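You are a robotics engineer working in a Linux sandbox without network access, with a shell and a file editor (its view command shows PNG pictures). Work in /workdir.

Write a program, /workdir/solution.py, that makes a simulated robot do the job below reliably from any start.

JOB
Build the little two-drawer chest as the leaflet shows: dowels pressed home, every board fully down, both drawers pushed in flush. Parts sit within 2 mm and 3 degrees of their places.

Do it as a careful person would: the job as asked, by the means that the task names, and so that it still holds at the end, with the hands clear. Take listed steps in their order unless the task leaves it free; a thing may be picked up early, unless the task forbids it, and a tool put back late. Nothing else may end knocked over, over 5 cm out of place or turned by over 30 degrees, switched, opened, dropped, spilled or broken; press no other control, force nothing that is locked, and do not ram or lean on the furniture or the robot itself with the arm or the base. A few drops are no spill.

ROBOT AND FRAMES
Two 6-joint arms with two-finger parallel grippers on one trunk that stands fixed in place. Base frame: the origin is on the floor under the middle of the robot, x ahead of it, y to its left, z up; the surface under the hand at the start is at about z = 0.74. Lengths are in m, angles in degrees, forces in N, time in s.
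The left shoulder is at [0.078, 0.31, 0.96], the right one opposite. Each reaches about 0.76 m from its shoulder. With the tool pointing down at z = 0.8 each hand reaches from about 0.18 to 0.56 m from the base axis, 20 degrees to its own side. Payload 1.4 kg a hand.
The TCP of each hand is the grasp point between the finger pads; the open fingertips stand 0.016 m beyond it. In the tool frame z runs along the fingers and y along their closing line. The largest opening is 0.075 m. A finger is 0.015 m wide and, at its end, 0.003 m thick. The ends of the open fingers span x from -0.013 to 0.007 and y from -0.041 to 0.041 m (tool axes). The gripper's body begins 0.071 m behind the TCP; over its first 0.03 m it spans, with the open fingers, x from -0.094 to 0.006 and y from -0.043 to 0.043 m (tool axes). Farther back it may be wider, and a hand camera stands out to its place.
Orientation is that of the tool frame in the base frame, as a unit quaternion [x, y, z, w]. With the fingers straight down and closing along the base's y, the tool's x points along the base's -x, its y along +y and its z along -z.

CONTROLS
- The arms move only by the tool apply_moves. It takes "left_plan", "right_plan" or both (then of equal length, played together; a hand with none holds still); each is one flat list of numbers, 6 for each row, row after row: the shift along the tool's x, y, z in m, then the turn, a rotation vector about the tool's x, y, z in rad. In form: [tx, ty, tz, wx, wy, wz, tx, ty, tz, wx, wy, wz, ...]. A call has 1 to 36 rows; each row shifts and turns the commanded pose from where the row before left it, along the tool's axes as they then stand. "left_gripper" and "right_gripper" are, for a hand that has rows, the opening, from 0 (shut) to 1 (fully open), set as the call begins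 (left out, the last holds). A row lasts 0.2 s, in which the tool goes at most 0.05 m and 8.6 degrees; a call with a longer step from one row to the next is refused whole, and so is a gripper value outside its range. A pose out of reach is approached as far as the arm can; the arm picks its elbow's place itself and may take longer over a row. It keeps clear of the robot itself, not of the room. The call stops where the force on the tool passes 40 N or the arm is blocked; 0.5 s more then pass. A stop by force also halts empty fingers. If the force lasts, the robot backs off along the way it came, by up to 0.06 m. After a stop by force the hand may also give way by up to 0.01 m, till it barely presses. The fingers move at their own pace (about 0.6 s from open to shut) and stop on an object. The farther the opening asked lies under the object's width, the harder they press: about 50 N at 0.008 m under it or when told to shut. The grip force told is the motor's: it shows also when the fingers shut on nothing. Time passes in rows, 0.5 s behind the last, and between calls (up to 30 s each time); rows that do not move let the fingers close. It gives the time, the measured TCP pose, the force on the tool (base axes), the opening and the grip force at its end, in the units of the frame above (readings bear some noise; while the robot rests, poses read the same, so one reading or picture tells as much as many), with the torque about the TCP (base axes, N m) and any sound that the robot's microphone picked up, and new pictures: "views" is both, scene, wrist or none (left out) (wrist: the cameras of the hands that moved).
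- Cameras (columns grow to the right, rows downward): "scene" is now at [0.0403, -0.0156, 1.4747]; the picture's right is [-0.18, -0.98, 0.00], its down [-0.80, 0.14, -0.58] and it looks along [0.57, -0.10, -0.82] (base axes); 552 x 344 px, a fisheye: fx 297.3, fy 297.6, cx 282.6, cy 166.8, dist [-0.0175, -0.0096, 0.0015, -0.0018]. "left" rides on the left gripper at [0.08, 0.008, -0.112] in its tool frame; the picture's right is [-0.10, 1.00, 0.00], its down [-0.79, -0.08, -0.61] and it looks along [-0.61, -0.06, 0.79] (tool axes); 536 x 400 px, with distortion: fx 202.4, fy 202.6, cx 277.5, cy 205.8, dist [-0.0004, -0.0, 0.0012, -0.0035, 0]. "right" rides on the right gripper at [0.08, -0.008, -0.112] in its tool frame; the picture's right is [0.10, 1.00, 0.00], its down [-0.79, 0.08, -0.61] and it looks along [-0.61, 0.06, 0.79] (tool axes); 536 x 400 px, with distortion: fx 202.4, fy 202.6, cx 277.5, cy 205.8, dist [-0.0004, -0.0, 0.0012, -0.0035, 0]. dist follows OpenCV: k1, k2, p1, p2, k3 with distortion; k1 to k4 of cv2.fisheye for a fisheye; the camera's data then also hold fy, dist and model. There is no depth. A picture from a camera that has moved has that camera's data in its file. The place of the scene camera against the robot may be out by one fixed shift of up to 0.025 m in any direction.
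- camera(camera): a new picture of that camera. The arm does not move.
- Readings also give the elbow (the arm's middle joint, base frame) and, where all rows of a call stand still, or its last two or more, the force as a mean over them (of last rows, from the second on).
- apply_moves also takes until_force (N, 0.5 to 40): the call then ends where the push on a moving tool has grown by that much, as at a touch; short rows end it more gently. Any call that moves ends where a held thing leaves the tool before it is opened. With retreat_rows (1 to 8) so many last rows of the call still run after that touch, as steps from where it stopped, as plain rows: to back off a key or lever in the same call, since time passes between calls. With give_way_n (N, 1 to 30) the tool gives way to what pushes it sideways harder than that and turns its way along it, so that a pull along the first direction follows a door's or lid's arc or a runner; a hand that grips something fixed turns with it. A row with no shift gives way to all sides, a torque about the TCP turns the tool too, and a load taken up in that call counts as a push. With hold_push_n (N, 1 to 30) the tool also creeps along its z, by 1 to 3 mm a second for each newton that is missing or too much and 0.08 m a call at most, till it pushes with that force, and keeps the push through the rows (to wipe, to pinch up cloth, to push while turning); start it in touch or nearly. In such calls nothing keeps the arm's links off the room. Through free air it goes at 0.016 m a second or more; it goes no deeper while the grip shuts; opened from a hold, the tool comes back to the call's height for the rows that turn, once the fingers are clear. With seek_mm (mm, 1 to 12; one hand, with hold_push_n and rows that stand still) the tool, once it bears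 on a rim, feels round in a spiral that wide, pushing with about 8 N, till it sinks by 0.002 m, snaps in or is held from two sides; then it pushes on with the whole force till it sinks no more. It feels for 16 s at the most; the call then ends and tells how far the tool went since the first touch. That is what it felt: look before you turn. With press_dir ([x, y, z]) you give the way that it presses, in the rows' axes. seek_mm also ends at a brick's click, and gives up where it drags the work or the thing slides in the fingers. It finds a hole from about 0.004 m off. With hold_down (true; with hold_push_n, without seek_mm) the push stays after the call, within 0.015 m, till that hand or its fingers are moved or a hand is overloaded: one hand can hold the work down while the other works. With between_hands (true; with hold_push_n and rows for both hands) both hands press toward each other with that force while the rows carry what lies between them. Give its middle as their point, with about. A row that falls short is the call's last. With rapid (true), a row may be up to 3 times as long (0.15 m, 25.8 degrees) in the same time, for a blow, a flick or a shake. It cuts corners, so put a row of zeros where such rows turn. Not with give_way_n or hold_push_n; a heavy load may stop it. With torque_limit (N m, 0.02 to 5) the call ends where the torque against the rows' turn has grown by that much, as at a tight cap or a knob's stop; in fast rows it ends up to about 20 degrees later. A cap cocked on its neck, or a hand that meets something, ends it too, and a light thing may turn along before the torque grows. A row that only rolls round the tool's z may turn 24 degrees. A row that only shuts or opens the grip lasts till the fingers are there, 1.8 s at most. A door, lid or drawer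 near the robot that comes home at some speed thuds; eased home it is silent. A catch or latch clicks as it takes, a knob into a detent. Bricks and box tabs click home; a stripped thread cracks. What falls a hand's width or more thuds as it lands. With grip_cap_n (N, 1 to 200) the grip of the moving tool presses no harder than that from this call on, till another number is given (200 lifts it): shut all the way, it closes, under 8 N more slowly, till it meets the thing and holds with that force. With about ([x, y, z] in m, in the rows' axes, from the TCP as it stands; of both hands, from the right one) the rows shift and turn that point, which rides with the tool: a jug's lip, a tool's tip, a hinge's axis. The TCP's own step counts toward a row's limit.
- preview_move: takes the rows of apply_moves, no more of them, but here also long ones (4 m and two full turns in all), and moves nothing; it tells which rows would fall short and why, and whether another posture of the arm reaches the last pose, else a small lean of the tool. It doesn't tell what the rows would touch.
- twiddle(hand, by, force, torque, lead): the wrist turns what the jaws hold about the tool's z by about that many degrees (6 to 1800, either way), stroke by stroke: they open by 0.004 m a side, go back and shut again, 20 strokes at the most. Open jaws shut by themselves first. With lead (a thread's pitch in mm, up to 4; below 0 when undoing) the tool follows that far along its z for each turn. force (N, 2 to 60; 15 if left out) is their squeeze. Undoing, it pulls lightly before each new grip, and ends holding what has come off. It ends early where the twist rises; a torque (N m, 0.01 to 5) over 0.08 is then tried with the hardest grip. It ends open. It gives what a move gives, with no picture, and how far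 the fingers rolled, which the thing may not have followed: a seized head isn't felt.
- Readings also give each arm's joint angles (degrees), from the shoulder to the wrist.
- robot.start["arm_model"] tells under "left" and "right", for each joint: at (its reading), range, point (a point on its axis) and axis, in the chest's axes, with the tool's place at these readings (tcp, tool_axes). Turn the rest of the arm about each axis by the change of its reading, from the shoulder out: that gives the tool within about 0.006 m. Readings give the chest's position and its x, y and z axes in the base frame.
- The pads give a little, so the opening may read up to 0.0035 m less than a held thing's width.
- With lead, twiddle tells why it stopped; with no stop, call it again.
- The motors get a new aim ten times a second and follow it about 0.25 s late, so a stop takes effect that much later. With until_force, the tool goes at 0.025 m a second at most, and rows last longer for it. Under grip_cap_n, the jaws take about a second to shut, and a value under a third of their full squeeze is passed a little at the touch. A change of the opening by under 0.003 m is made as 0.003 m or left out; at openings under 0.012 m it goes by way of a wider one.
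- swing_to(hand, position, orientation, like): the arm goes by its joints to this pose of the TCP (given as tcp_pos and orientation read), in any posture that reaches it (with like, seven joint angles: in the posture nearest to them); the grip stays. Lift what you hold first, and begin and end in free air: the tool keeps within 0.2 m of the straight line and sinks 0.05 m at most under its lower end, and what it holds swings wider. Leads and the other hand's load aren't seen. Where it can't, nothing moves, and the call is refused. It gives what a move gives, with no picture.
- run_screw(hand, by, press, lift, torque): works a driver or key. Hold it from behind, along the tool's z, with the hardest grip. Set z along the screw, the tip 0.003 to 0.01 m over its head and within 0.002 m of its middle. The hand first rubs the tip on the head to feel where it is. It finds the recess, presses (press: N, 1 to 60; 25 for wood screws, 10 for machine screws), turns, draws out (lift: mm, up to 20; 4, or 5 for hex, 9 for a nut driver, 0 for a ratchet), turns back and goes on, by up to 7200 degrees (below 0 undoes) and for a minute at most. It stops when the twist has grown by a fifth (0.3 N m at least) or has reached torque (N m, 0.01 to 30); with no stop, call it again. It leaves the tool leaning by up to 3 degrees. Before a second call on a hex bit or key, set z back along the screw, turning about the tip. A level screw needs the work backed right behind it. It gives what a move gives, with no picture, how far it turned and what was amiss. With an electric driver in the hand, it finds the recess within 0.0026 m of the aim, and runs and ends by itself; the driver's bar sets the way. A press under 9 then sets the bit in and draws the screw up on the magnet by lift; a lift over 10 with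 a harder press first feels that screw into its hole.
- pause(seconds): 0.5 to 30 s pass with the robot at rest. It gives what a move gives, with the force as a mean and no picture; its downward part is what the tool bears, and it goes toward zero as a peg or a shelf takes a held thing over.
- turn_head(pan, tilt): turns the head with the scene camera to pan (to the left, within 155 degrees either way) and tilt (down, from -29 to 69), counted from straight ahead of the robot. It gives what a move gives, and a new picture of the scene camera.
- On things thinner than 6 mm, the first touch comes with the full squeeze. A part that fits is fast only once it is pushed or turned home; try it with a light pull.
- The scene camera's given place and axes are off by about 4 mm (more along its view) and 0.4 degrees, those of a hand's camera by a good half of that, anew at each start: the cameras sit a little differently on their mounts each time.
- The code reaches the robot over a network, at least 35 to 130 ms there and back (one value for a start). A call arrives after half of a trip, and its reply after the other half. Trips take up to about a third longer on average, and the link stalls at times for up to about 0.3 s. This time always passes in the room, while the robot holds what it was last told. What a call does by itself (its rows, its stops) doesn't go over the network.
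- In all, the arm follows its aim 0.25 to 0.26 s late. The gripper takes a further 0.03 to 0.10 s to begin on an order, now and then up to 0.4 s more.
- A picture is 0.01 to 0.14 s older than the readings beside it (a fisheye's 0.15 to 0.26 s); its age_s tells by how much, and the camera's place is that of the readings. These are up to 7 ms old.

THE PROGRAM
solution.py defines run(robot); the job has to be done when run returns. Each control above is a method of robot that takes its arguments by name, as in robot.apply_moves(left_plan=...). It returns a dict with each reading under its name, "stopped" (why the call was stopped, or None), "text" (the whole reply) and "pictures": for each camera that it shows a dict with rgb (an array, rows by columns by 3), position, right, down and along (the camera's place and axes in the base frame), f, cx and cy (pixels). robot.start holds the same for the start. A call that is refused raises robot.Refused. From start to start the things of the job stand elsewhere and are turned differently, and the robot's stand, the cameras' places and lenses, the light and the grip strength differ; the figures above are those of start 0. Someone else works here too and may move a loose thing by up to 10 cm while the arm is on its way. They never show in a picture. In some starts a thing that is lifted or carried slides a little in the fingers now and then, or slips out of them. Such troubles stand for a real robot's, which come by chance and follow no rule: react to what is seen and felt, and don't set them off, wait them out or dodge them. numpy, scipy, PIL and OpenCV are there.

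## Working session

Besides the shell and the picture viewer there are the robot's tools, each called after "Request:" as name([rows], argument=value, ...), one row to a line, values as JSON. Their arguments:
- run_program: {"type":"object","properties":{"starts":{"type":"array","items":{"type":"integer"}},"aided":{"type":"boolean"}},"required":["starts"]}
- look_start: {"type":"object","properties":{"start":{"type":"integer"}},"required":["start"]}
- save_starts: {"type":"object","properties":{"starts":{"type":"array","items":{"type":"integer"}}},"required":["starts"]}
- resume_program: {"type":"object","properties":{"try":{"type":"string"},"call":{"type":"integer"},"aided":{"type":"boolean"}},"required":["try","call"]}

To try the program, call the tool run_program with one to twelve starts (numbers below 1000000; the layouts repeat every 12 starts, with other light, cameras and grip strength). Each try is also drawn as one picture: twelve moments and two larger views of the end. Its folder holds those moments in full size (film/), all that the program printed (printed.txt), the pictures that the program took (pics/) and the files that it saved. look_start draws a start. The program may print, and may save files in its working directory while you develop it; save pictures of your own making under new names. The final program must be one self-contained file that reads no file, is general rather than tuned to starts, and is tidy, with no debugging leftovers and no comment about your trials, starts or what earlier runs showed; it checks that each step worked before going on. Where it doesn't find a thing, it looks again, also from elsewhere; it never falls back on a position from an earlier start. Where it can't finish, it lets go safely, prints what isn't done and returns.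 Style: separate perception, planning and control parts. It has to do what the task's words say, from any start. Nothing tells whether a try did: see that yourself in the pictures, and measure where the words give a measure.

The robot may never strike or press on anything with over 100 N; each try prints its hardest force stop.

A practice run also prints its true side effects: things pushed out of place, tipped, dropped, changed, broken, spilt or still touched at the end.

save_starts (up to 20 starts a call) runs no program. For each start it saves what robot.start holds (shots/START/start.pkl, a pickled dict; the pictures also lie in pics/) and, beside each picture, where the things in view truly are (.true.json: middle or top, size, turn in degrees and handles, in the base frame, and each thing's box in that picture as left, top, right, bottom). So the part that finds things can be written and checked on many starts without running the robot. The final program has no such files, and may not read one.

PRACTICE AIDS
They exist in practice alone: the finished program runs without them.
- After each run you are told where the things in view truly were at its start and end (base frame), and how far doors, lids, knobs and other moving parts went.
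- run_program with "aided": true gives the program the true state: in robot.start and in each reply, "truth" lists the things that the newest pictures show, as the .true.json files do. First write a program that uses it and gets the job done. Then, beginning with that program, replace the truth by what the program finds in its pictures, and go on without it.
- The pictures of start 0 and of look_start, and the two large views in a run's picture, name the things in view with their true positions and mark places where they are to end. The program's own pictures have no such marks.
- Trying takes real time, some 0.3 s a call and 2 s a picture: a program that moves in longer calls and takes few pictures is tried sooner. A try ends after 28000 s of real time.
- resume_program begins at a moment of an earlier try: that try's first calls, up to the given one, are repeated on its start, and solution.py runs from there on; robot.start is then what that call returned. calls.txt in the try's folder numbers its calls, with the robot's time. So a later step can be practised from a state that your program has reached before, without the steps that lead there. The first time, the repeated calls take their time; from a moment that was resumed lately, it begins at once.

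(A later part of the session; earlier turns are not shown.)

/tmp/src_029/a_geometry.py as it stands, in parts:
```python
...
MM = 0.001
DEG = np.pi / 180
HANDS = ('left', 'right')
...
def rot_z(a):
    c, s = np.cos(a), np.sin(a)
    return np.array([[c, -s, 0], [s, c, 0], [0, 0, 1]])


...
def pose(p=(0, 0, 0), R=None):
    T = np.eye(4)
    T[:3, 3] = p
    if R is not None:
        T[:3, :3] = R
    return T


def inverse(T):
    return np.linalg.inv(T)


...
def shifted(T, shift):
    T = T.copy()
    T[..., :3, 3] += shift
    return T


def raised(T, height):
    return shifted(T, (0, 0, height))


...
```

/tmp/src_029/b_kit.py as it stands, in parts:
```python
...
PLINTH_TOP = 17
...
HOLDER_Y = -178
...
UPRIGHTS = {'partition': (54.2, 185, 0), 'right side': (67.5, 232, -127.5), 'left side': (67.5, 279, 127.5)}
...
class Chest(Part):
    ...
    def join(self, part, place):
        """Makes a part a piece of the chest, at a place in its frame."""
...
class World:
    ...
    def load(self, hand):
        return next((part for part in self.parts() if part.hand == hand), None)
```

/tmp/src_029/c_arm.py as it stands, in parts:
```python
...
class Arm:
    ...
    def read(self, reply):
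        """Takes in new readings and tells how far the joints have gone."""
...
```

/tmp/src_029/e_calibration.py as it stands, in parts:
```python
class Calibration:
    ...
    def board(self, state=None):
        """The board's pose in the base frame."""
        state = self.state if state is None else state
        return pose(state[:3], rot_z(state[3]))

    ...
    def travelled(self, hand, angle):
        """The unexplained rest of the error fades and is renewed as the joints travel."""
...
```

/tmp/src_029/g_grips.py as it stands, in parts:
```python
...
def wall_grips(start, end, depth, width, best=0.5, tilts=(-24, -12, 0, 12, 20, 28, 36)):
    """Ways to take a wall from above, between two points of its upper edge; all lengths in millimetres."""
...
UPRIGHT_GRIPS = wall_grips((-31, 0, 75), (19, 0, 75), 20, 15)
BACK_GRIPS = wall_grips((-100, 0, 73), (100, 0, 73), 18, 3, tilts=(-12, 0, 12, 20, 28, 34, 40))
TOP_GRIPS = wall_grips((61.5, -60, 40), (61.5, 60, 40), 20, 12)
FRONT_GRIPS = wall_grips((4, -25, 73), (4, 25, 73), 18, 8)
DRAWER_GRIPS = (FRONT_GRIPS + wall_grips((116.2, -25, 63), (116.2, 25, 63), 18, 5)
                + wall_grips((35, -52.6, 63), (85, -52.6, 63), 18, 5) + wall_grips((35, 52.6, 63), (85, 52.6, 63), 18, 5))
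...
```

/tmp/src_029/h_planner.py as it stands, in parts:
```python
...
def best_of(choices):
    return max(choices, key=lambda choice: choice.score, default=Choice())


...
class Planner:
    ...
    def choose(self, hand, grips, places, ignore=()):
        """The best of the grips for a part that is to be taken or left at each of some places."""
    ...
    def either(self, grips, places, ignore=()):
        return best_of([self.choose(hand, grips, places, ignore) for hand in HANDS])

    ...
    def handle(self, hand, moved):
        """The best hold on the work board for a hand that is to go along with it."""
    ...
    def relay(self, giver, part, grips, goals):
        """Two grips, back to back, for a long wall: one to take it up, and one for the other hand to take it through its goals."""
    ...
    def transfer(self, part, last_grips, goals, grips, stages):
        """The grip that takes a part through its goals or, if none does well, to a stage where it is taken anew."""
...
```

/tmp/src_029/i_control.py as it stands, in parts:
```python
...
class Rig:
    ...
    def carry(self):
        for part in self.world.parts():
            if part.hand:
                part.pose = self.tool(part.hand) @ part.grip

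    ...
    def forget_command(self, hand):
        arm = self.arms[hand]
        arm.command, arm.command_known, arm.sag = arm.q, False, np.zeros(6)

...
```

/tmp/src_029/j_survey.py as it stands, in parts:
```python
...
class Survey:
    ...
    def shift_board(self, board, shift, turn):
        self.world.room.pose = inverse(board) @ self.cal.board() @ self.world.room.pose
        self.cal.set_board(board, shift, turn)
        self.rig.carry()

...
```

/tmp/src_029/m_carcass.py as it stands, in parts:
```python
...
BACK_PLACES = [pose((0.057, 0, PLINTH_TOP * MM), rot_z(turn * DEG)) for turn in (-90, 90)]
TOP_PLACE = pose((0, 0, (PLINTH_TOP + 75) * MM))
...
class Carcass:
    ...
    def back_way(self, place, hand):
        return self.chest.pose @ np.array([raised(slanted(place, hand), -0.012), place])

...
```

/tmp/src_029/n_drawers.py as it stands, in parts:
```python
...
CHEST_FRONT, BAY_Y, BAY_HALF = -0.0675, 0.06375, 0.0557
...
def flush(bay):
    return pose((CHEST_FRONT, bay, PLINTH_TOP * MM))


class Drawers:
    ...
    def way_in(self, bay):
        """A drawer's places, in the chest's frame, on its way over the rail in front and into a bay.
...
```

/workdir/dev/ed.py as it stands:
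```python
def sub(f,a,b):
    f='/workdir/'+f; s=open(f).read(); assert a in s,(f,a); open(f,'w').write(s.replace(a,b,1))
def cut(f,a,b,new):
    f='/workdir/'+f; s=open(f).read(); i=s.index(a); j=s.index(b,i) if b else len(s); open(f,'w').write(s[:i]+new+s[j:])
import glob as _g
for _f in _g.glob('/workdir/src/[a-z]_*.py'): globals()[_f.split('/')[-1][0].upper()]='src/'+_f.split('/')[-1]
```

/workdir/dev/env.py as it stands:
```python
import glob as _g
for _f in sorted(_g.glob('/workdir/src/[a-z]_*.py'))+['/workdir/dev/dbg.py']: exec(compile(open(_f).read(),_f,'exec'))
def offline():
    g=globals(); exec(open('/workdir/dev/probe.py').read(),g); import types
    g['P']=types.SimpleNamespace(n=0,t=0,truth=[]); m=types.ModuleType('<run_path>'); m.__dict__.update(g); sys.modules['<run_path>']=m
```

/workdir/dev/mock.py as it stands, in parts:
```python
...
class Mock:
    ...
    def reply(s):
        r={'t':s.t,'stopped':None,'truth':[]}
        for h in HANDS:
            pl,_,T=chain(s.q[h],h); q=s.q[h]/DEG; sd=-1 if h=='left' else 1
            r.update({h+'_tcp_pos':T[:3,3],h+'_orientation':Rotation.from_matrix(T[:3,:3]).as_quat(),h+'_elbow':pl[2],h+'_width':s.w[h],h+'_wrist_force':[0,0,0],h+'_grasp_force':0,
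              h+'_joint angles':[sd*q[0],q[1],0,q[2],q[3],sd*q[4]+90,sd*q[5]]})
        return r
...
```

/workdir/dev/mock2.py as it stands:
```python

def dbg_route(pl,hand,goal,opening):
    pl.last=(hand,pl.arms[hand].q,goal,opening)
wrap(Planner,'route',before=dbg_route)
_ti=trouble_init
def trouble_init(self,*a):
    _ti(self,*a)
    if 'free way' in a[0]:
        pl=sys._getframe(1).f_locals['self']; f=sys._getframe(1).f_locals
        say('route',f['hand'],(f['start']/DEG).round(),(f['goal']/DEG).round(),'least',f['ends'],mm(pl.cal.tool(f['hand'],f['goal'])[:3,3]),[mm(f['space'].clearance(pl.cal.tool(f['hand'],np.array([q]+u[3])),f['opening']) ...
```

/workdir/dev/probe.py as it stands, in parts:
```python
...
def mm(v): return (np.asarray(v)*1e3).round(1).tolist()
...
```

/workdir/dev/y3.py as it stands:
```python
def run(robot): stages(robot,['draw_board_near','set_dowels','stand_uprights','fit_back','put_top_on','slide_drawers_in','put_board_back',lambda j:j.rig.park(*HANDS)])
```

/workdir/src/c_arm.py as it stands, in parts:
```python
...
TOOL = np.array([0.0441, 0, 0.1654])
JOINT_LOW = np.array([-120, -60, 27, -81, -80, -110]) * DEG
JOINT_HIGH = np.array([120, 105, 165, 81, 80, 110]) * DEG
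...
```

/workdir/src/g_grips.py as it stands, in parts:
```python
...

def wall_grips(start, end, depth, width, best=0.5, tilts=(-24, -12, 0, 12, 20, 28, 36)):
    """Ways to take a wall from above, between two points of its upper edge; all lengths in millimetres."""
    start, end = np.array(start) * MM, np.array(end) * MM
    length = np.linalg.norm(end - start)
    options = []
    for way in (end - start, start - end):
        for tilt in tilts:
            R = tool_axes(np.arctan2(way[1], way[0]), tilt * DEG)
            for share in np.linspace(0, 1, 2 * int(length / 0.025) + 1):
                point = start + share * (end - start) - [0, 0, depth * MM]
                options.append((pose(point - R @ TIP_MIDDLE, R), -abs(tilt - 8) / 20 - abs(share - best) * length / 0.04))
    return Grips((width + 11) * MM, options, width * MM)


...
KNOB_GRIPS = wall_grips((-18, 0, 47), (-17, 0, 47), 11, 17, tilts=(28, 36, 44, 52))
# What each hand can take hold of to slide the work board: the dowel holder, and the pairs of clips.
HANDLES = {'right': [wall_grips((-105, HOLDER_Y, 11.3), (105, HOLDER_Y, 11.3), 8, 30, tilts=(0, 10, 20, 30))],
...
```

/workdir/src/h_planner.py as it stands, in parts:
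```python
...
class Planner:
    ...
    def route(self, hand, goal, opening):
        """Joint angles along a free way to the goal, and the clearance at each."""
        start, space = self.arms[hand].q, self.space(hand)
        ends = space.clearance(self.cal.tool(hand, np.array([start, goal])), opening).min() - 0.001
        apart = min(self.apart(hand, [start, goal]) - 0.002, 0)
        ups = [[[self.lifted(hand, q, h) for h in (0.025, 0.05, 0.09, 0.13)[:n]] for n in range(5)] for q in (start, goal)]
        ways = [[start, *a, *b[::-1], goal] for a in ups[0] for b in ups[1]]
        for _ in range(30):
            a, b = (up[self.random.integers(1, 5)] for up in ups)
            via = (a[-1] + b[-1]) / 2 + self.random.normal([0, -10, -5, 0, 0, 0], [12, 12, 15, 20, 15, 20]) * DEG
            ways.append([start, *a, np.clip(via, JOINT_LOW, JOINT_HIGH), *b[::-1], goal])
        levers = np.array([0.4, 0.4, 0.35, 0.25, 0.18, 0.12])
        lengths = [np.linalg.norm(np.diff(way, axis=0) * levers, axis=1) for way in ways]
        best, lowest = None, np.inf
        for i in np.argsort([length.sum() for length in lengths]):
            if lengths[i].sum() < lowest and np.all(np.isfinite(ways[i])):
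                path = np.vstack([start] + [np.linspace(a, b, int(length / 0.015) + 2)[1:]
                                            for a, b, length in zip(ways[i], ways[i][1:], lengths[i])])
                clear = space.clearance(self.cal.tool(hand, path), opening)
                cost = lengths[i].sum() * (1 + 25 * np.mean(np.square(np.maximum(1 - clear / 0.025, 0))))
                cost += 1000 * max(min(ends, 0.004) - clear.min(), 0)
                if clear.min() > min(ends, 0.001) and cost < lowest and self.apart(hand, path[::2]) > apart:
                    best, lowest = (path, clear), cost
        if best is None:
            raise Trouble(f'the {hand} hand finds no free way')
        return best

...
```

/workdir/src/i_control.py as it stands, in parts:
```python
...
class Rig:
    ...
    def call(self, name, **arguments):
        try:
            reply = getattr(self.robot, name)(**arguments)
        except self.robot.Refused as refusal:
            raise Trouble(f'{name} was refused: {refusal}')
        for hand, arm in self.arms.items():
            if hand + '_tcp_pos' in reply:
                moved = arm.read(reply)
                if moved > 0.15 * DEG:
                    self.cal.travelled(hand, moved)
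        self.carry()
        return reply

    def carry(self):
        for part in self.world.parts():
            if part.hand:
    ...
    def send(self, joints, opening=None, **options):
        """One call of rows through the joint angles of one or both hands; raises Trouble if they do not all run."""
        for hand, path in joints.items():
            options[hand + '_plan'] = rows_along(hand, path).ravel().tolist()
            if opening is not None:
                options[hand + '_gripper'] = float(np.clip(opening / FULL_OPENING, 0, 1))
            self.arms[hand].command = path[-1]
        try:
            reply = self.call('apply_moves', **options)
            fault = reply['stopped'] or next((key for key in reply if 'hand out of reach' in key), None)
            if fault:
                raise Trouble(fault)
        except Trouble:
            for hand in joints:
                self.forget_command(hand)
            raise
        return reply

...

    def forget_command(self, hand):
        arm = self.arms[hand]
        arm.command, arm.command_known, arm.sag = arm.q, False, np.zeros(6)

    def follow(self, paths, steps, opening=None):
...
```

```bash
cd /workdir; grep -n "== \|Trouble\|fingers" runs/029_start87/log.txt | cut -c1-190 | sed -n 1,110p
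```

```text
17:[33 81s] fingers l 0.0 16.4 tip [-76.0, 322.3, 6.8]
23:[42 98s] fingers r 0.0 29.8 tip [15.8, -176.8, 3.2]
31:[50 114s] fingers l 27.0 27.2 tip [-80.2, 320.9, 7.7]
32:[51 114s] fingers r 41.0 40.8 tip [13.8, -178.3, 3.6]
35:[55 122s] == slid [418.0, 37.7] [420.4, 37.1] ([425.0, 40.0, 749.0], [0.0, 0.0, 0.0])
41:[59 132s] == pick [-55.2, -222.1, 3.8] [136.0, -178.0, 4.0] right -0.6 False known 6 empty 6
45:[68 147s] fingers r 0.0 6.4 tip [-50.2, -215.6, 1.1]
47:[70 149s] == hand_over ('right', [7.0, -0.1, 11.1], [0.96, -0.0, -0.29], 14.0)
59:[93 190s] fingers l 0.0 6.4 tip [-24.6, -178.8, 99.6]
60:[94 190s] fingers r 20.0 20.4 tip [-19.2, -186.6, 90.5]
63:[98 200s] == hand_over ('left', [1.0, 0.0, 21.1], [0.21, 0.0, 0.98], 9.5)
73:[119 242s] fingers r 0.0 6.4 tip [74.6, -9.7, 161.6]
74:[120 243s] fingers l 20.0 20.4 tip [74.1, -4.1, 161.1]
77:[124 254s] == insert ('right', [0.8, -0.0, 18.0], [0.21, 0.0, 0.98], 13.0) (30, -127.5)
85:[141 284s] == drive ('right', [0.6, -0.2, 18.2], [0.2, -0.01, 0.98], 12.5) (30, -127.5)
86:[144 287s] fingers r 20.0 20.4 tip [115.3, -127.2, 21.7]
88:[146 290s] == join dowel ([29.7, -127.8, 20.9], [0.2, 0.0, -0.0]) ([114.0, -128.0, 21.0], 68.0, 0) ([84.9, -0.3, 0.3], [0.1, -0.0, 0.0]) ([85.0, 0.0, 8.0], 0.0, 0)
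89:[146 290s] == pick [-5.7, -209.0, 4.1] [-7.0, -208.0, 4.0] right -0.7 True known 5 empty 5
95:[156 306s] fingers r 0.0 6.0 tip [-8.3, -212.3, -0.1]
97:[158 309s] == lay_out ('right', [-3.7, -0.0, 12.3], [-0.99, 0.0, 0.16], 19.5)
100:[163 318s] fingers r 16.0 16.0 tip [-131.2, -97.2, 40.3]
102:[165 320s] == pick [-133.3, -89.2, 43.8] [-134.0, -88.0, 44.0] left -0.2 False known 5 empty 5
108:[178 350s] fingers l 0.0 6.4 tip [-132.2, -99.8, 39.8]
110:[180 353s] == hand_over ('left', [10.0, -0.1, 11.0], [0.99, 0.0, -0.13], 11.0)
120:[199 387s] fingers r 0.0 6.4 tip [59.3, 19.0, 130.4]
121:[200 388s] fingers l 20.0 20.4 tip [65.3, 27.7, 123.2]
124:[204 398s] == insert ('right', [1.6, -0.2, 17.3], [0.27, -0.01, 0.96], 13.5) (-42, -127.5)
130:[209 411s] == drive ('right', [0.5, -0.1, 17.5], [0.22, -0.0, 0.98], 13.5) (-42, -127.5)
131:[212 414s] fingers r 20.0 20.4 tip [43.9, -127.2, 23.4]
133:[214 417s] == join dowel ([-42.4, -127.8, 20.9], [-0.0, -0.0, -0.0]) ([42.0, -128.0, 21.0], 64.0, 178) ([84.9, -0.4, 0.2], [0.1, 0.0, 0.1]) ([85.0, -1.0, 8.0], 0.0, 0)
134:[214 417s] == pick [136.4, -177.3, 4.1] [136.0, -178.0, 4.0] right -0.8 True known 4 empty 4
138:[220 428s] fingers r 0.0 6.4 tip [142.8, -178.7, 3.3]
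140:[222 430s] == lay_out ('right', [5.3, -0.1, 13.3], [0.92, 0.01, -0.39], 16.0)
145:[229 445s] fingers r 16.4 16.4 tip [-125.3, -87.8, 42.1]
147:[231 448s] == pick [-130.7, -92.2, 43.7] [-131.0, -91.0, 44.0] right -0.2 False known 4 empty 4
151:[237 457s] fingers r 0.0 6.4 tip [-124.8, -84.0, 40.3]
153:[239 460s] == hand_over ('right', [9.9, -0.1, 10.2], [0.98, -0.0, -0.21], 11.0)
163:[258 494s] fingers l 0.0 6.6 tip [57.6, -117.6, 110.3]
164:[259 495s] fingers r 20.0 20.4 tip [66.3, -123.0, 104.1]
167:[263 505s] == insert ('left', [-0.9, 0.5, 16.4], [0.26, 0.02, 0.96], 14.5) (-42, 127.5)
175:[274 525s] == drive ('left', [-0.5, 0.1, 14.7], [0.35, 0.02, 0.94], 16.5) (-42, 127.5)
176:[277 528s] fingers l 20.0 19.6 tip [42.5, 127.6, 22.4]
178:[279 531s] == join dowel ([-43.0, 127.9, 21.0], [0.0, -0.0, 0.1]) ([44.0, 127.0, 21.0], 66.0, 2) ([84.9, -0.3, 0.3], [-0.0, -0.0, -0.1]) ([85.0, -1.0, 8.0], 0.0, 0)
179:[279 531s] == pick [178.2, -144.8, 3.3] [177.0, -146.0, 4.0] right -0.9 True known 3 empty 3
183:[285 544s] fingers r 0.0 6.4 tip [182.4, -139.9, 4.1]
185:[287 548s] == lay_out ('right', [3.2, -0.2, 12.2], [0.76, -0.01, -0.65], 18.5)
188:[293 563s] fingers r 16.4 16.4 tip [-122.4, -81.2, 44.5]
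190:[295 565s] == pick [-125.9, -84.5, 43.6] [-126.0, -84.0, 44.0] right -0.2 False known 3 empty 3
194:[302 576s] fingers r 0.0 6.4 tip [-122.2, -75.8, 40.1]
196:[304 578s] == hand_over ('right', [8.7, -0.1, 10.9], [0.99, -0.0, -0.13], 12.0)
206:[321 611s] fingers l 0.0 6.4 tip [64.8, -179.8, 172.6]
207:[322 612s] fingers r 20.0 20.4 tip [70.8, -187.5, 167.6]
210:[326 621s] == insert ('left', [0.1, 0.3, 17.2], [0.18, 0.01, 0.98], 14.0) (30, 127.5)
218:[341 647s] == drive ('left', [0.2, 0.2, 17.2], [0.2, 0.01, 0.98], 14.0) (30, 127.5)
219:[344 650s] fingers l 20.0 20.4 tip [114.2, 126.7, 23.0]
221:[346 653s] == join dowel ([29.0, 128.9, 21.3], [0.1, -0.0, 0.1]) ([116.0, 127.0, 21.0], 24.0, 178) ([85.4, -1.7, -0.0], [-0.1, -0.1, -0.1]) ([85.0, -1.0, 8.0], 0.0, 0)
222:[346 653s] == pick [3.2, -23.9, 4.1] [3.0, -23.0, 4.0] right -1.3 True known 2 empty 2
226:[355 675s] fingers r 0.0 0.0 tip [-5.1, -25.7, -1.2]
227:[355 675s] TROUBLE the right fingers have missed their hold
228:[355 675s] == recover
229:[359 682s] == pick [-118.2, -155.2, 3.8] [42.0, -128.0, 21.0] right -2.3 True known 1 empty 2
235:[370 702s] fingers r 0.0 28.8 tip [-116.6, -149.2, 5.3]
237:[372 705s] == lay_out ('right', [4.3, 0.0, 13.5], [-0.02, 1.0, -0.01], 30.0)
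240:[379 717s] fingers r 38.8 38.8 tip [-131.5, -84.5, 45.0]
247:[392 764s] == pick [-130.1, -86.2, 43.7] [13.0, -29.0, 4.0] right -0.2 False known 2 empty 2
253:[403 784s] fingers r 0.0 6.4 tip [-120.6, -81.5, 40.9]
255:[405 787s] == hand_over ('right', [9.1, 0.1, 12.2], [1.0, 0.01, -0.08], 12.0)
265:[420 817s] fingers l 0.0 6.4 tip [-5.2, -137.3, 125.6]
266:[421 818s] fingers r 20.0 20.4 tip [0.4, -145.4, 118.5]
269:[425 828s] == insert ('left', [0.1, 0.5, 17.9], [0.28, 0.02, 0.96], 13.0) (30, 0)
275:[431 843s] == drive ('left', [0.4, 0.1, 17.7], [0.31, 0.0, 0.95], 13.0) (30, 0)
276:[434 846s] fingers l 20.0 20.4 tip [117.9, -1.0, 21.4]
278:[436 849s] == join dowel ([30.0, -0.0, 21.1], [-0.1, 0.1, -0.0]) ([116.0, -1.0, 21.0], 17.0, 179) ([85.5, -0.2, -0.0], [-0.0, -0.1, 0.1]) ([85.0, -1.0, 8.0], 0.0, 0)
280:[436 849s] == recover
287:[448 884s] == recover
299:[475 978s] == recover
305:[484 998s] == recover
312:[496 1033s] == recover
319:[508 1068s] == recover
324:[515 1082s] == recover
332:[532 1138s] == take drawer ([38.1, -280.0, 0.0], [-0.0, -0.1, 0.2]) ([86.0, -280.0, 36.0], 0.0, 0) right -1.0 [4.0, -7.5, 69.1] [ 0.    0.47 -0.88]
338:[542 1156s] fingers r 0.0 7.6 tip [43.0, -280.8, 55.6]
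340:[544 1158s] == set_down drawer ([-205.0, 203.8, 0.0], [0.0, 0.0, 0.2])
357:[560 1191s] fingers r 20.0 20.2 tip [-211.7, 195.0, 51.7]
360:[562 1194s] == pick [109.9, -337.8, 3.5] [114.0, -128.0, 21.0] right -0.2 False known 2 empty 1
368:[574 1230s] == pick [-151.3, 131.7, 44.2] [44.0, 127.0, 21.0] left -2.8 True known 2 empty 1
378:[596 1275s] fingers l 0.0 4.6 tip [-146.5, 142.4, 39.1]
379:[596 1275s] TROUBLE the left fingers hold something thinner than a dowel
380:[596 1275s] == recover
381:[598 1277s] fingers l 14.4 14.4 tip [-146.8, 142.9, 39.5]
382:[600 1281s] == pick [-116.3, 134.3, 44.6] [44.0, 127.0, 21.0] left -0.8 True known 1 empty 1
394:[617 1330s] == pick [-181.0, -231.0, 3.9] [13.0, -29.0, 4.0] right -0.2 False known 2 empty 1
397:[621 1348s] == recover
418:[661 1460s] == recover
423:[668 1474s] == recover
429:[677 1493s] == recover
438:[693 1546s] == recover
439:[696 1552s] == relocate ['drawer']
440:[699 1561s] == relocated [('drawer', ([-115.3, -315.0, 0.0], [-0.0, -0.2, -1.0])), ('top', ([-96.8, -1.7, 25.1], [0.1, 0.0, 2.5]))]
468:    raise Trouble('no loose dowel can be taken')
469:<run_path>.Trouble: no loose dowel can be taken
```

```bash
cd /workdir; python3 - <<'E'
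import json,glob
for s in range(12):
    fs=glob.glob(f'shots/{s}/pics/*scene*.true.json')
    if not fs: print(s,'none'); continue
    t=json.load(open(fs[0]))
    t=t if isinstance(t,list) else t.get('things',t)
    print(s,[(x['name'][:14],x.get('centre') or x.get('top'),x.get('yaw'),x.get('size')) for x in t if 'board' in x['name'][:12] or 'table' in x['name'] or 'desk' in x['name']])
E
for r in runs/029_*; do echo $r $(grep -h "next_stop" $r/log.txt | head -1| cut -c1-200); done; ls runs/029_start85; cat dev/mk_all.sh dev/mk.sh; ls dev
```

```text
0 [('hardboard back', [0.535, 0.337, 0.786], 0.0, [0.249, 0.003, 0.074])]
1 [('hardboard back', [0.5, 0.422, 0.786], 0.0, [0.249, 0.003, 0.074])]
2 [('hardboard back', [0.5, 0.522, 0.786], 0.0, [0.249, 0.003, 0.074])]
3 [('hardboard back', [0.516, 0.363, 0.786], 0.0, [0.249, 0.003, 0.074])]
4 [('hardboard back', [0.492, 0.518, 0.786], 1.0, [0.249, 0.003, 0.074])]
5 [('hardboard back', [0.519, 0.479, 0.786], -1.0, [0.249, 0.003, 0.074])]
6 [('hardboard back', [0.514, 0.277, 0.786], -2.0, [0.249, 0.003, 0.074])]
7 [('hardboard back', [0.482, 0.489, 0.786], 1.0, [0.249, 0.003, 0.074])]
8 [('hardboard back', [0.522, 0.312, 0.786], -1.0, [0.249, 0.003, 0.074])]
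9 [('hardboard back', [0.5, 0.422, 0.786], 0.0, [0.249, 0.003, 0.074])]
10 [('hardboard back', [0.5, 0.272, 0.786], 0.0, [0.249, 0.003, 0.074])]
11 [('hardboard back', [0.55, 0.272, 0.786], 0.0, [0.249, 0.003, 0.074])]
runs/029_start84 [24 64s] next_stop [370.0, 13.9] [412.0, 13.9] [np.float64(-0.6), np.float64(-0.0)]
runs/029_start85 [24 65s] next_stop [370.0, 102.3] [418.0, 102.3] [np.float64(-0.4), np.float64(-0.0)]
runs/029_start86 [24 63s] next_stop [370.0, 202.9] [412.0, 202.9] [np.float64(-0.6), np.float64(-0.5)]
runs/029_start87 [24 63s] next_stop [370.0, 37.7] [418.0, 37.7] [np.float64(-0.6), np.float64(-0.0)]
runs/029_start88 [24 64s] next_stop [370.0, 200.0] [418.0, 200.0] [np.float64(-0.7), np.float64(-0.7)]
runs/029_start89 [24 63s] next_stop [370.0, 151.9] [412.0, 151.9] [np.float64(-0.6), np.float64(-0.3)]
runs/029_start91 [24 63s] next_stop [370.0, 170.4] [400.0, 170.4] [np.float64(-0.5), np.float64(-0.3)]
runs/029_start92 [24 64s] next_stop [370.0, -7.3] [412.0, -7.3] [np.float64(-0.6), np.float64(-0.0)]
runs/029_start93 [24 62s] next_stop [370.0, 95.7] [406.0, 95.7] [np.float64(-0.5), np.float64(-0.0)]
runs/029_start94 [24 63s] next_stop [370.0, -52.7] [406.0, -52.7] [np.float64(-0.6), np.float64(-0.0)]
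runs/029_start95 [24 63s] next_stop [375.7, -50.2] [411.7, -50.2] [np.float64(-0.5), np.float64(-0.0)]
calls.txt
draw_board_near.ck
film
film.png
log.pkl
log.txt
ov
pics
printed.txt
set_dowels.ck
solution.py
stand_uprights.ck
#!/bin/bash
cd /workdir; dev/mk.sh dev/y3.py; (timeout 570 python3 dev/mock.py 0 1 2 3 4 5 > /tmp/m1.txt 2>&1 & timeout 570 python3 dev/mock.py 6 7 8 9 10 11 > /tmp/m2.txt 2>&1; wait); cat /tmp/m1.txt /tmp/m2.txt | grep -v '^ \|^$' | sed 's/draw_board_near/near/;s/set_dowels/dow/;s/stand_uprights/up/;s/slide_drawers_in/drw/;s/put_//g' | cut -c1-200
#!/bin/bash
# usage: mk.sh files... : dev build of solution.py
cd /workdir; cat src/[a-z]_*.py dev/dbg.py dev/probe.py dev/hooks.py "$@" > solution.py; python3 -m py_compile solution.py
bot1.py
cal1.py
cal2.py
cal3.py
cell0.py
cr.py
crop.py
dbg.py
drift.py
e1.py
e2.py
e3.py
e4.py
e5.py
e6.py
e7.py
ed.py
env.py
fitkin.py
fr.py
geo.py
hooks.py
innov.py
jt.py
jumps.py
kin.py
lay.py
lg.sh
lib0.py
mk.sh
mk_all.sh
mock.py
mock2.py
mont.py
probe.py
replay.py
ser.py
stiff.py
t1.py
t10.py
t11.py
t12.py
t13.py
t14.py
t2.py
t20.py
t21.py
t22.py
t23.py
t24.py
t25.py
t26.py
t27.py
t28.py
t29.py
t3.py
t30.py
t31.py
t32.py
t33.py
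t34.py
t35.py
t36.py
t37.py
t38.py
t39.py
t4.py
t40.py
t41.py
t42.py
t43.py
t44.py
t45.py
t5.py
t6.py
t7.py
t8.py
t9.py
tr.py
view.py
x1.py
x2.py
x3.py
x4.py
x5.py
x6.py
x7.py
x8.py
y1.py
y2.py
y3.py
y4.py
```

```bash
cd /workdir; cat dev/t45.py | head -50; cat dev/mock.py | head -120
```

```text
import pickle,sys,glob
for f in ('a_geometry','b_kit','c_arm'): exec(open(f'src/{f}.py').read())
np.set_printoptions(linewidth=200,precision=2,suppress=True)
for run in sorted(glob.glob('runs/025_*')):
  L=pickle.load(open(run+'/log.pkl','rb'))
  for h in HANDS:
    prev=None; q=read_joints(L[0][2],h); rev=[[] for _ in range(6)]; same=[[] for _ in range(6)]
    for n,k,r in L[1:]:
        if h+'_tcp_pos' not in r: continue
        q1=read_joints(r,h)
        if h+'_plan' in k and 'hold_push_n' not in k and not r['stopped']:
            rows=np.reshape(k[h+'_plan'],(-1,6)); T=forward(q,h)
            if np.abs(rows).max()>0:
                for row in rows: T=T@step_pose(row)
                dc=(backward(T,h)-q)/DEG; dm=(q1-q)/DEG
                small=np.abs(dc).max()<4
                if small and prev is not None:
                    for j in range(6):
                        if abs(dm[j])>0.12 and abs(prev[j])>0.12: (same if dm[j]*prev[j]>0 else rev)[j].append((dc[j]-dm[j])*np.sign(dm[j])/2)
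                prev=np.where(np.abs(dm)>0.12,dm,prev if prev is not None else 0) if small else None
        elif np.abs(q1-q).max()>0.1*DEG: prev=None
        q=q1
    if len(rev[2])>8: print(run[-2:],h[0],'rev',np.array([np.median(x) if x else np.nan for x in rev]),'same',np.array([np.median(x) if x else np.nan for x in same]),[len(x) for x in rev])
# usage: python3 dev/mock.py layouts... : runs solution.py (dev build) against a kinematic stand-in
import sys,os,pickle
exec(compile(open('/workdir/solution.py').read(),'/workdir/solution.py','exec'))
LAY=pickle.load(open('/tmp/lay.pkl','rb'))
class Mock:
    class Refused(Exception): pass
    def __init__(s,st):
        s.B,s.T,A,s.seats=LAY[st]; s.q={h:A[h]['q'] for h in HANDS}; s.w={h:0.075 for h in HANDS}; s.t=0; s.shut=0.006; s.sink=0.012
        s.start=s.reply(); s.start['pictures']={h:s.pic(h) for h in HANDS}
    def pic(s,h):
        T=forward(s.q[h],h)@s.seats[h]
        return dict(rgb=np.zeros((400,536,3),np.uint8),f=202,cx=277,cy=205,position=T[:3,3],right=T[:3,0],down=T[:3,1],along=T[:3,2])
    def reply(s):
        r={'t':s.t,'stopped':None,'truth':[]}
        for h in HANDS:
            pl,_,T=chain(s.q[h],h); q=s.q[h]/DEG; sd=-1 if h=='left' else 1
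            r.update({h+'_tcp_pos':T[:3,3],h+'_orientation':Rotation.from_matrix(T[:3,:3]).as_quat(),h+'_elbow':pl[2],h+'_width':s.w[h],h+'_wrist_force':[0,0,0],h+'_grasp_force':0,
              h+'_joint angles':[sd*q[0],q[1],0,q[2],q[3],sd*q[4]+90,sd*q[5]]})
        return r
    def apply_moves(s,**k):
        out={}
        for h in HANDS:
            if h+'_plan' in k:
                rows=np.reshape(k[h+'_plan'],(-1,6)); T=forward(s.q[h],h)
                assert 1<=len(rows)<=36 and np.all(np.isfinite(rows)),rows
                if np.linalg.norm(rows[:,:3],axis=1).max()>0.05 or np.linalg.norm(rows[:,3:],axis=1).max()>8.6*DEG: raise s.Refused('long row')
                if 'hold_push_n' in k: rows=np.vstack([rows,np.r_[np.array(k['press_dir'])*s.sink,0,0,0]]); out['heard']='snap'
                for row in rows:
                    T=T@step_pose(row); q=backward(T,h)
                    if joint_room(q)<-4.5*DEG or apply(T,np.array([[.1,y,-.138] for y in (-.022,.022)]))[:,0].min()<0.155 and 0.1<abs(T[1,3])<0.45: out[h+' hand out of reach']=str(q/DEG); break
                    s.q[h]=q
                if h+'_gripper' in k: s.w[h]=k[h+'_gripper']*0.075 or s.shut
        s.t+=0.2*len(rows)+0.6; return {**s.reply(),**out}
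    def swing_to(s,**k): s.t+=0.8; return s.reply()
    def pause(s,seconds): s.t+=seconds; return s.reply()
def m_begin(sv):
    r=P.robot; w=sv.world; sv.cal.set_board(r.B,0,0); w.room=make_room(r.B[0,3])
    sv.rig.follow({h:np.linspace(sv.rig.arms[h].q,parked(h),8)[1:] for h in HANDS},0.04)
    for t in r.T:
        if 'drawer' in t['name']: w.drawers.append(make_drawer(inverse(r.B)@pose([*t['centre'][:2],0.749],rot_z((t['yaw']+90)*DEG))@pose([-0.0495,0,0])))
def m_find(sv,*a,**k):
    r=P.robot
    for t in r.T:
        if 'dowel' in t['name'] and not t.get('given'):
            t['given']=1; T=pose(t['centre'],rot_z((t['yaw']+90)*DEG)@rot_y(np.pi/2*(t['tilt']>45))); table=t['foot_top_z'][0]<0.747
            T[2,3]=0.744 if table else 0.753 if t['tilt']>45 else T[2,3]
            sv.world.dowels.append(make_dowel(inverse(sv.cal.board() if table else r.B)@T))
def m_look(rig,*hands):
    rig.hold_still(*hands); return [None],rig.world.parts()
def m_grip(b,hand,*widths): 
    P.robot.shut=widths[0]-0.001
    if len(widths)==2 and abs(P.robot.dowel.pose[:3,2]@b.rig.tool(hand)[:3,1])>0.9: P.robot.shut=0.028
wrap(Dowelling,'clamp',before=lambda s,h,d:setattr(P.robot,'dowel',d))
def m_nudged(dw,r,d,push):
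    d.pose=shifted(d.pose,0.55*(push.end-push.tool)[:3,3]); say('stroke',mm((push.end-push.tool)[:3,3]),'tilt',round(np.arccos(-push.tool[2,2])/DEG),(dw.plan.cal.joints(push.hand,push.tool)/DEG).round())
    if d not in dw.world.dowels: dw.world.dowels.append(d)
wrap(Dowelling,'nudge',m_nudged); wrap(Carcass,'mount',before=lambda s,p,g,pegs:setattr(P.robot,'sink',pegs-0.008))
wrap(Carcass,'thread',before=lambda s,*a:setattr(P.robot,'sink',0.008))
wrap(Carcass,'misfit',before=lambda s,p,g,*a:setattr(p,'pose',s.chest.pose@g))
after_look=lambda *a:None
_course=Rig.course; Rig.course=lambda s,h,g,force=0,**k:_course(s,h,g,**k)
Survey.begin=m_begin; Survey.find_dowels=m_find; Survey.update_dowels=lambda *a:None; Rig.look=m_look; wrap(Bench,'grip',before=m_grip)
if os.path.exists('/workdir/dev/mock2.py'): exec(open('/workdir/dev/mock2.py').read())
keep=lambda *a:None; true_board=lambda:P.robot.B
for st in map(int,sys.argv[1:]):
    sys.stdout.flush()
    if os.fork()==0:
        os.makedirs(f'/tmp/mock{st}',exist_ok=True); os.chdir(f'/tmp/mock{st}'); os.system('rm -f log.txt'); print('layout',st,end=': ')
        run(Mock(st)); sys.stdout.flush(); os._exit(0)
    os.wait()
```

```bash
cd /workdir; cat > /tmp/e1.py <<'E'
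exec(open('/workdir/dev/ed.py').read()); Z='src/z_job.py'
# A: a stop resets the commands of both hands
sub(I,"""                    self.cal.travelled(hand, moved)
        self.carry()
        return reply
""","""                    self.cal.travelled(hand, moved)
        if reply.get('stopped'):
            self.forget_command(*HANDS)
        self.carry()
        return reply
""")
sub(I,"""            for hand in joints:
                self.forget_command(hand)
            raise
""","""            self.forget_command(*HANDS)
            raise
""")
sub(I,"""    def forget_command(self, hand):
        arm = self.arms[hand]
        arm.command, arm.command_known, arm.sag = arm.q, False, np.zeros(6)
""","""    def forget_command(self, *hands):
        for arm in map(self.arms.get, hands):
            arm.command, arm.command_known, arm.sag = arm.q, False, np.zeros(6)
""")
# B
sub(C,"JOINT_LOW = np.array([-120, -60, 27,","JOINT_LOW = np.array([-120, -60, 36,")
# C
sub(H,"""                cost += 1000 * max(min(ends, 0.004) - clear.min(), 0)
""","""                cost += 1000 * max(min(ends, 0.004) - clear.min(), 0) + 60 * max(min(ends, 0.015) - clear.min(), 0)
""")
# G
cut(G,"# What each hand can take hold of",None,'''# What each hand can take hold of to slide the work board: the dowel holder or a rail, and the pairs of clips.
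HANDLES = {'right': [wall_grips((-105, HOLDER_Y, 11.3), (105, HOLDER_Y, 11.3), 8, 30, tilts=(0, 10, 20, 30)),
                     wall_grips((-120, -70, 25), (-60, -70, 25), 14, 12, tilts=(0, 10, 20, 30))],
           'left': [wall_grips((side * x - 5, y, 16), (side * x + 5, y, 16), 7, 2 * half + 12, tilts=(0, 6, 12, 16, 20, 24), spacing=5)
                    for y, x, half in RACKS for side in (-1, 1)]}
''')
sub(G,"tilts=(-24, -12, 0, 12, 20, 28, 36)):","tilts=(-24, -12, 0, 12, 20, 28, 36), spacing=12.5):")
sub(G,"2 * int(length / 0.025) + 1)","2 * int(length / MM / spacing / 2 + 0.01) + 1)")
E
python3 /tmp/e1.py; cat > dev/g1.py <<'E'
exec(open('/workdir/dev/env.py').read()); offline()
import sys
def at(job,x):
    B=job.rig.cal.board(); job.survey.shift_board(shifted(B,(x-B[0,3],0,0)),0,0)
for s in sys.argv[1:]:
    job=load(f'029_start{s}/set_dowels'); pl=job.rig.plan; w=job.world; B=job.rig.cal.board()
    print(s,'origin',mm(job.origin[:2,3]),'now',mm(B[:2,3]))
    for x in (0.38,0.365,0.35,0.335):
        mv=inverse(B)@shifted(B,(x-B[0,3],0,0))
        print('  pull to',x,[round(float(pl.handle(h,mv).score),1) for h in HANDS],end='')
    print()
    for x in (0.41,0.38,0.365,0.35,0.335):
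        job=load(f'029_start{s}/set_dowels'); pl=job.rig.plan; w=job.world; at(job,x); ch=w.chest; out=[]
        for u in w.uprights:
            place=pose(np.array([0,UPRIGHTS[u.name][2],PLINTH_TOP])*MM)
            stages=[w.top.pose@pose((-0.01,y,0.015),rot_z(t*DEG)) for y in (-0.06,-0.03,0,0.03,0.06) for t in range(-135,136,15)]
            goals=[ch.pose@place]
            c,st=pl.transfer(u,UPRIGHT_GRIPS,goals,UPRIGHT_GRIPS,stages)
            out.append((round(float(c.score),1),) if st is None else (round(float(c.score),1),round(float(pl.either(UPRIGHT_GRIPS,[st,*goals],[u]).score),1)))
            ch.join(u,place)
        back=w.back; ca=job.carcass
        direct=best_of([pl.choose(hand,BACK_GRIPS,[back.pose,*ca.back_way(place,hand)],[back]) for place in BACK_PLACES for hand in HANDS])
        first,last=pl.relay('left',back,BACK_GRIPS,ca.back_way(BACK_PLACES[0],'right'))
        ch.join(back,BACK_PLACES[0])
        top=pl.either(TOP_GRIPS,[w.top.pose]+[ch.pose@raised(TOP_PLACE,h) for h in (0.012,0)],[w.top]).score
        ch.join(w.top,TOP_PLACE); dr=[]
        ds=w.drawers
        for bay in (-BAY_Y,BAY_Y):
            dr.append(round(float(pl.either(FRONT_GRIPS,list(ch.pose@job.drawers.way_in(bay)[[0,-1]]),ds).score),1))
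        dg=[round(float(pl.either(DRAWER_GRIPS,[d.pose],[d]).score),1) for d in ds]
        for d,bay in zip(ds,(-BAY_Y,BAY_Y)): ch.join(d,flush(bay))
        B=job.rig.cal.board(); mv=inverse(B)@job.origin
        print('  ',x,'up',out,'back',round(float(direct.score),1),round(float(first.score),1),round(float(last.score),1),'top',round(float(top),1),'drw',dr,dg,'ret',[round(float(pl.handle(h,mv).score),1) for h in HANDS],flush=True)
E
(python3 dev/g1.py 84 85 86 88 > /tmp/g1.txt 2>&1 & python3 dev/g1.py 89 91 92 93 94 > /tmp/g2.txt 2>&1; wait); cat /tmp/g1.txt /tmp/g2.txt
```

```text
84 origin [526.0, 13.9] now [416.9, 13.7]
  pull to 0.38 [-0.2, -0.0]  pull to 0.365 [-0.2, -0.0]  pull to 0.35 [-0.2, -0.0]  pull to 0.335 [-0.2, -0.0]
   0.41 up [(-0.6,), (-0.2, -0.2), (-0.2,)] back -inf -inf -inf top -inf drw [-0.4, -0.4] [-0.2, -0.2] ret [-0.0, -0.0]
   0.38 up [(-0.2,), (-1.7,), (-0.2,)] back -46.4 -1.1 -4.6 top -2.6 drw [-0.4, -0.4] [-0.2, -0.2] ret [-0.0, -0.1]
   0.365 up [(-0.2,), (-1.5,), (-0.2,)] back -12.9 -1.8 -3.2 top -1.5 drw [-0.4, -0.4] [-0.2, -0.2] ret [-0.0, -0.1]
   0.35 up [(-0.2,), (-1.4,), (-0.2,)] back -3.3 -1.1 -3.8 top -1.4 drw [-0.4, -0.4] [-0.2, -0.2] ret [-0.0, -5.3]
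   0.335 up [(-0.2,), (-1.5,), (-0.2,)] back -2.5 -2.0 -3.8 top -1.0 drw [-0.4, -0.4] [-0.2, -0.2] ret [-0.0, -17.1]
85 origin [503.6, 102.3] now [421.9, 101.6]
  pull to 0.38 [-0.6, -0.0]  pull to 0.365 [-0.6, -0.0]  pull to 0.35 [-0.6, -0.0]  pull to 0.335 [-0.6, -0.0]
   0.41 up [(-0.2,), (-1.0,), (-0.2,)] back -inf -inf -inf top -inf drw [-0.4, -0.4] [-0.2, -0.2] ret [-0.0, -0.0]
   0.38 up [(-0.2,), (-0.6,), (-0.2,)] back -inf -inf -inf top -1.6 drw [-0.4, -0.4] [-0.2, -0.2] ret [-0.0, -0.2]
   0.365 up [(-0.2,), (-0.6,), (-0.2,)] back -2.7 -1.1 -4.5 top -1.4 drw [-0.4, -0.4] [-0.2, -0.2] ret [-0.0, -0.5]
   0.35 up [(-0.2,), (-0.3,), (-0.2,)] back -2.5 -1.1 -3.8 top -1.0 drw [-0.4, -0.4] [-0.2, -0.2] ret [-0.0, -10.0]
   0.335 up [(-0.2,), (-0.2,), (-0.2,)] back -2.2 -3.2 -3.5 top -0.6 drw [-0.4, -0.4] [-0.2, -0.2] ret [-0.0, -13.5]
86 origin [504.4, 202.9] now [416.9, 200.5]
  pull to 0.38 [-2.2, -0.0]  pull to 0.365 [-2.2, -0.0]  pull to 0.35 [-2.2, -0.0]  pull to 0.335 [-2.2, -0.0]
   0.41 up [(-0.2,), (-0.2,), (-0.2,)] back -inf -inf -inf top -2.3 drw [-0.4, -0.4] [-0.2, -0.2] ret [-0.0, -0.6]
   0.38 up [(-0.2,), (-0.2,), (-0.2,)] back -2.5 -inf -inf top -0.7 drw [-0.4, -0.4] [-0.2, -0.2] ret [-0.0, -0.6]
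   0.365 up [(-0.2,), (-0.2,), (-0.2,)] back -1.9 -inf -inf top -0.2 drw [-0.4, -0.4] [-0.2, -0.7] ret [-0.0, -0.6]
   0.35 up [(-0.2,), (-0.2,), (-0.2,)] back -1.2 -inf -inf top -0.2 drw [-0.4, -0.4] [-0.2, -0.8] ret [-0.0, -8.3]
   0.335 up [(-0.2,), (-0.2,), (-0.2,)] back -0.9 -inf -inf top -0.2 drw [-0.4, -0.4] [-0.2, -0.8] ret [-0.0, -11.3]
88 origin [494.3, 200.0] now [423.5, 200.0]
  pull to 0.38 [-8.1, -0.0]  pull to 0.365 [-8.1, -0.0]  pull to 0.35 [-8.1, -0.0]  pull to 0.335 [-8.1, -0.0]
   0.41 up [(-0.2,), (-0.2,), (-0.2,)] back -inf -inf -inf top -3.9 drw [-0.4, -0.4] [-0.2, -0.2] ret [-0.0, -0.6]
   0.38 up [(-0.2,), (-0.2,), (-0.2,)] back -2.6 -inf -inf top -1.0 drw [-0.4, -0.4] [-0.2, -0.2] ret [-0.0, -0.6]
   0.365 up [(-0.2,), (-0.2,), (-0.2,)] back -2.2 -inf -inf top -0.4 drw [-0.4, -0.4] [-0.2, -0.2] ret [-0.0, -4.1]
   0.35 up [(-0.2,), (-0.2,), (-0.2,)] back -1.4 -inf -inf top -0.2 drw [-0.4, -0.4] [-0.2, -0.2] ret [-0.0, -14.1]
   0.335 up [(-0.2,), (-0.2,), (-0.2,)] back -1.2 -inf -inf top -0.2 drw [-0.4, -0.4] [-0.2, -0.2] ret [-0.0, -17.1]
89 origin [507.9, 151.9] now [415.1, 149.9]
  pull to 0.38 [-1.0, -0.0]  pull to 0.365 [-1.0, -0.0]  pull to 0.35 [-1.0, -0.0]  pull to 0.335 [-1.0, -0.0]
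   0.41 up [(-0.2,), (-0.5,), (-0.2,)] back -inf -inf -inf top -4.1 drw [-0.4, -0.4] [-0.2, -0.2] ret [-0.0, -0.2]
   0.38 up [(-0.2,), (-0.2,), (-0.2,)] back -2.8 -inf -inf top -1.2 drw [-0.4, -0.4] [-0.2, -0.2] ret [-0.0, -0.6]
   0.365 up [(-0.2,), (-0.2,), (-0.2,)] back -2.2 -inf -inf top -0.6 drw [-0.4, -0.4] [-0.2, -0.2] ret [-0.0, -0.9]
   0.35 up [(-0.2,), (-0.2,), (-0.2,)] back -1.8 -inf -inf top -0.2 drw [-0.4, -0.4] [-0.2, -0.2] ret [-0.0, -5.0]
   0.335 up [(-0.2,), (-0.2,), (-0.2,)] back -1.2 -1.1 -4.2 top -0.2 drw [-0.4, -0.4] [-0.2, -0.2] ret [-0.0, -16.8]
91 origin [481.8, 170.4] now [407.5, 169.7]
  pull to 0.38 [-0.2, -0.0]  pull to 0.365 [-0.2, -0.0]  pull to 0.35 [-0.2, -0.0]  pull to 0.335 [-0.2, -0.0]
   0.41 up [(-0.2,), (-0.3,), (-0.2,)] back -inf -inf -inf top -1.6 drw [-0.4, -0.4] [-0.2, -0.2] ret [-0.0, -0.2]
   0.38 up [(-0.2,), (-0.2,), (-0.2,)] back -2.2 -inf -inf top -0.7 drw [-0.4, -0.4] [-0.2, -0.2] ret [-0.0, -0.3]
   0.365 up [(-0.2,), (-0.2,), (-0.2,)] back -1.6 -inf -inf top -0.3 drw [-0.4, -0.4] [-0.2, -0.2] ret [-0.0, -0.6]
   0.35 up [(-0.2,), (-0.2,), (-0.2,)] back -1.2 -inf -inf top -0.2 drw [-0.4, -0.4] [-0.2, -0.2] ret [-0.0, -0.9]
   0.335 up [(-0.2,), (-0.2,), (-0.2,)] back -1.0 -inf -inf top -0.2 drw [-0.4, -0.4] [-0.2, -0.2] ret [-0.0, -3.1]
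92 origin [523.2, -7.3] now [416.7, -7.8]
  pull to 0.38 [-0.2, -0.0]  pull to 0.365 [-0.2, -0.0]  pull to 0.35 [-0.2, -0.0]  pull to 0.335 [-0.2, -0.0]
   0.41 up [(-0.6,), (-0.2, -0.2), (-0.2,)] back -inf -inf -inf top -inf drw [-0.4, -0.4] [-0.2, -0.2] ret [-0.0, -0.0]
   0.38 up [(-0.3,), (-2.0,), (-0.2,)] back -inf -1.8 -3.8 top -2.4 drw [-0.4, -0.4] [-0.2, -0.2] ret [-0.0, -0.1]
   0.365 up [(-0.2,), (-1.6,), (-0.2,)] back -17.1 -1.8 -3.2 top -1.4 drw [-0.4, -0.4] [-0.2, -0.2] ret [-0.0, -0.1]
   0.35 up [(-0.2,), (-1.4,), (-0.2,)] back -10.7 -1.1 -3.8 top -1.4 drw [-0.4, -0.4] [-0.4, -0.2] ret [-0.0, -5.9]
   0.335 up [(-0.2,), (-2.2,), (-0.2,)] back -2.6 -2.0 -3.8 top -1.0 drw [-0.4, -0.4] [-1.0, -0.2] ret [-0.0, -18.3]
93 origin [498.7, 95.7] now [407.8, 93.9]
  pull to 0.38 [-0.2, -0.0]  pull to 0.365 [-0.2, -0.0]  pull to 0.35 [-0.2, -0.0]  pull to 0.335 [-0.2, -0.0]
   0.41 up [(-0.2,), (-1.0,), (-0.2,)] back -inf -inf -inf top -3.9 drw [-0.4, -0.4] [-0.2, -0.2] ret [-0.0, -0.0]
   0.38 up [(-0.2,), (-0.6,), (-0.2,)] back -2.9 -inf -inf top -1.4 drw [-0.4, -0.4] [-0.2, -0.2] ret [-0.0, -0.2]
   0.365 up [(-0.2,), (-0.5,), (-0.2,)] back -2.2 -1.1 -5.7 top -1.0 drw [-0.4, -0.4] [-0.2, -0.2] ret [-0.0, -0.3]
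   0.35 up [(-0.2,), (-0.2,), (-0.2,)] back -1.7 -1.1 -3.8 top -0.6 drw [-0.4, -0.4] [-0.2, -0.2] ret [-0.0, -4.9]
   0.335 up [(-0.2,), (-0.2,), (-0.2,)] back -1.6 -1.1 -3.8 top -0.5 drw [-0.4, -0.4] [-0.2, -0.2] ret [-0.0, -15.9]
94 origin [494.8, -52.7] now [404.5, -50.6]
  pull to 0.38 [-0.2, -0.0]  pull to 0.365 [-0.2, -0.0]  pull to 0.35 [-0.2, -0.0]  pull to 0.335 [-0.2, -0.0]
   0.41 up [(-1.0,), (-0.2, -0.2), (-0.2,)] back -inf -inf -inf top -inf drw [-0.4, -0.4] [-0.2, -1.2] ret [-0.0, -0.0]
   0.38 up [(-0.6,), (-0.4, -0.4), (-0.2,)] back -inf -1.8 -4.5 top -2.3 drw [-0.4, -0.4] [-0.2, -1.0] ret [-0.0, -0.0]
   0.365 up [(-0.6,), (-2.2,), (-0.2,)] back -5.2 -1.8 -3.2 top -1.4 drw [-0.4, -0.4] [-0.2, -0.6] ret [-0.0, -0.1]
   0.35 up [(-0.2,), (-1.9,), (-0.2,)] back -22.7 -2.6 -3.2 top -1.0 drw [-0.4, -0.4] [-0.2, -0.2] ret [-0.0, -0.2]
   0.335 up [(-0.2,), (-2.1,), (-0.2,)] back -4.2 -1.1 -3.8 top -0.7 drw [-0.4, -0.4] [-0.2, -0.2] ret [-0.0, -7.6]
```

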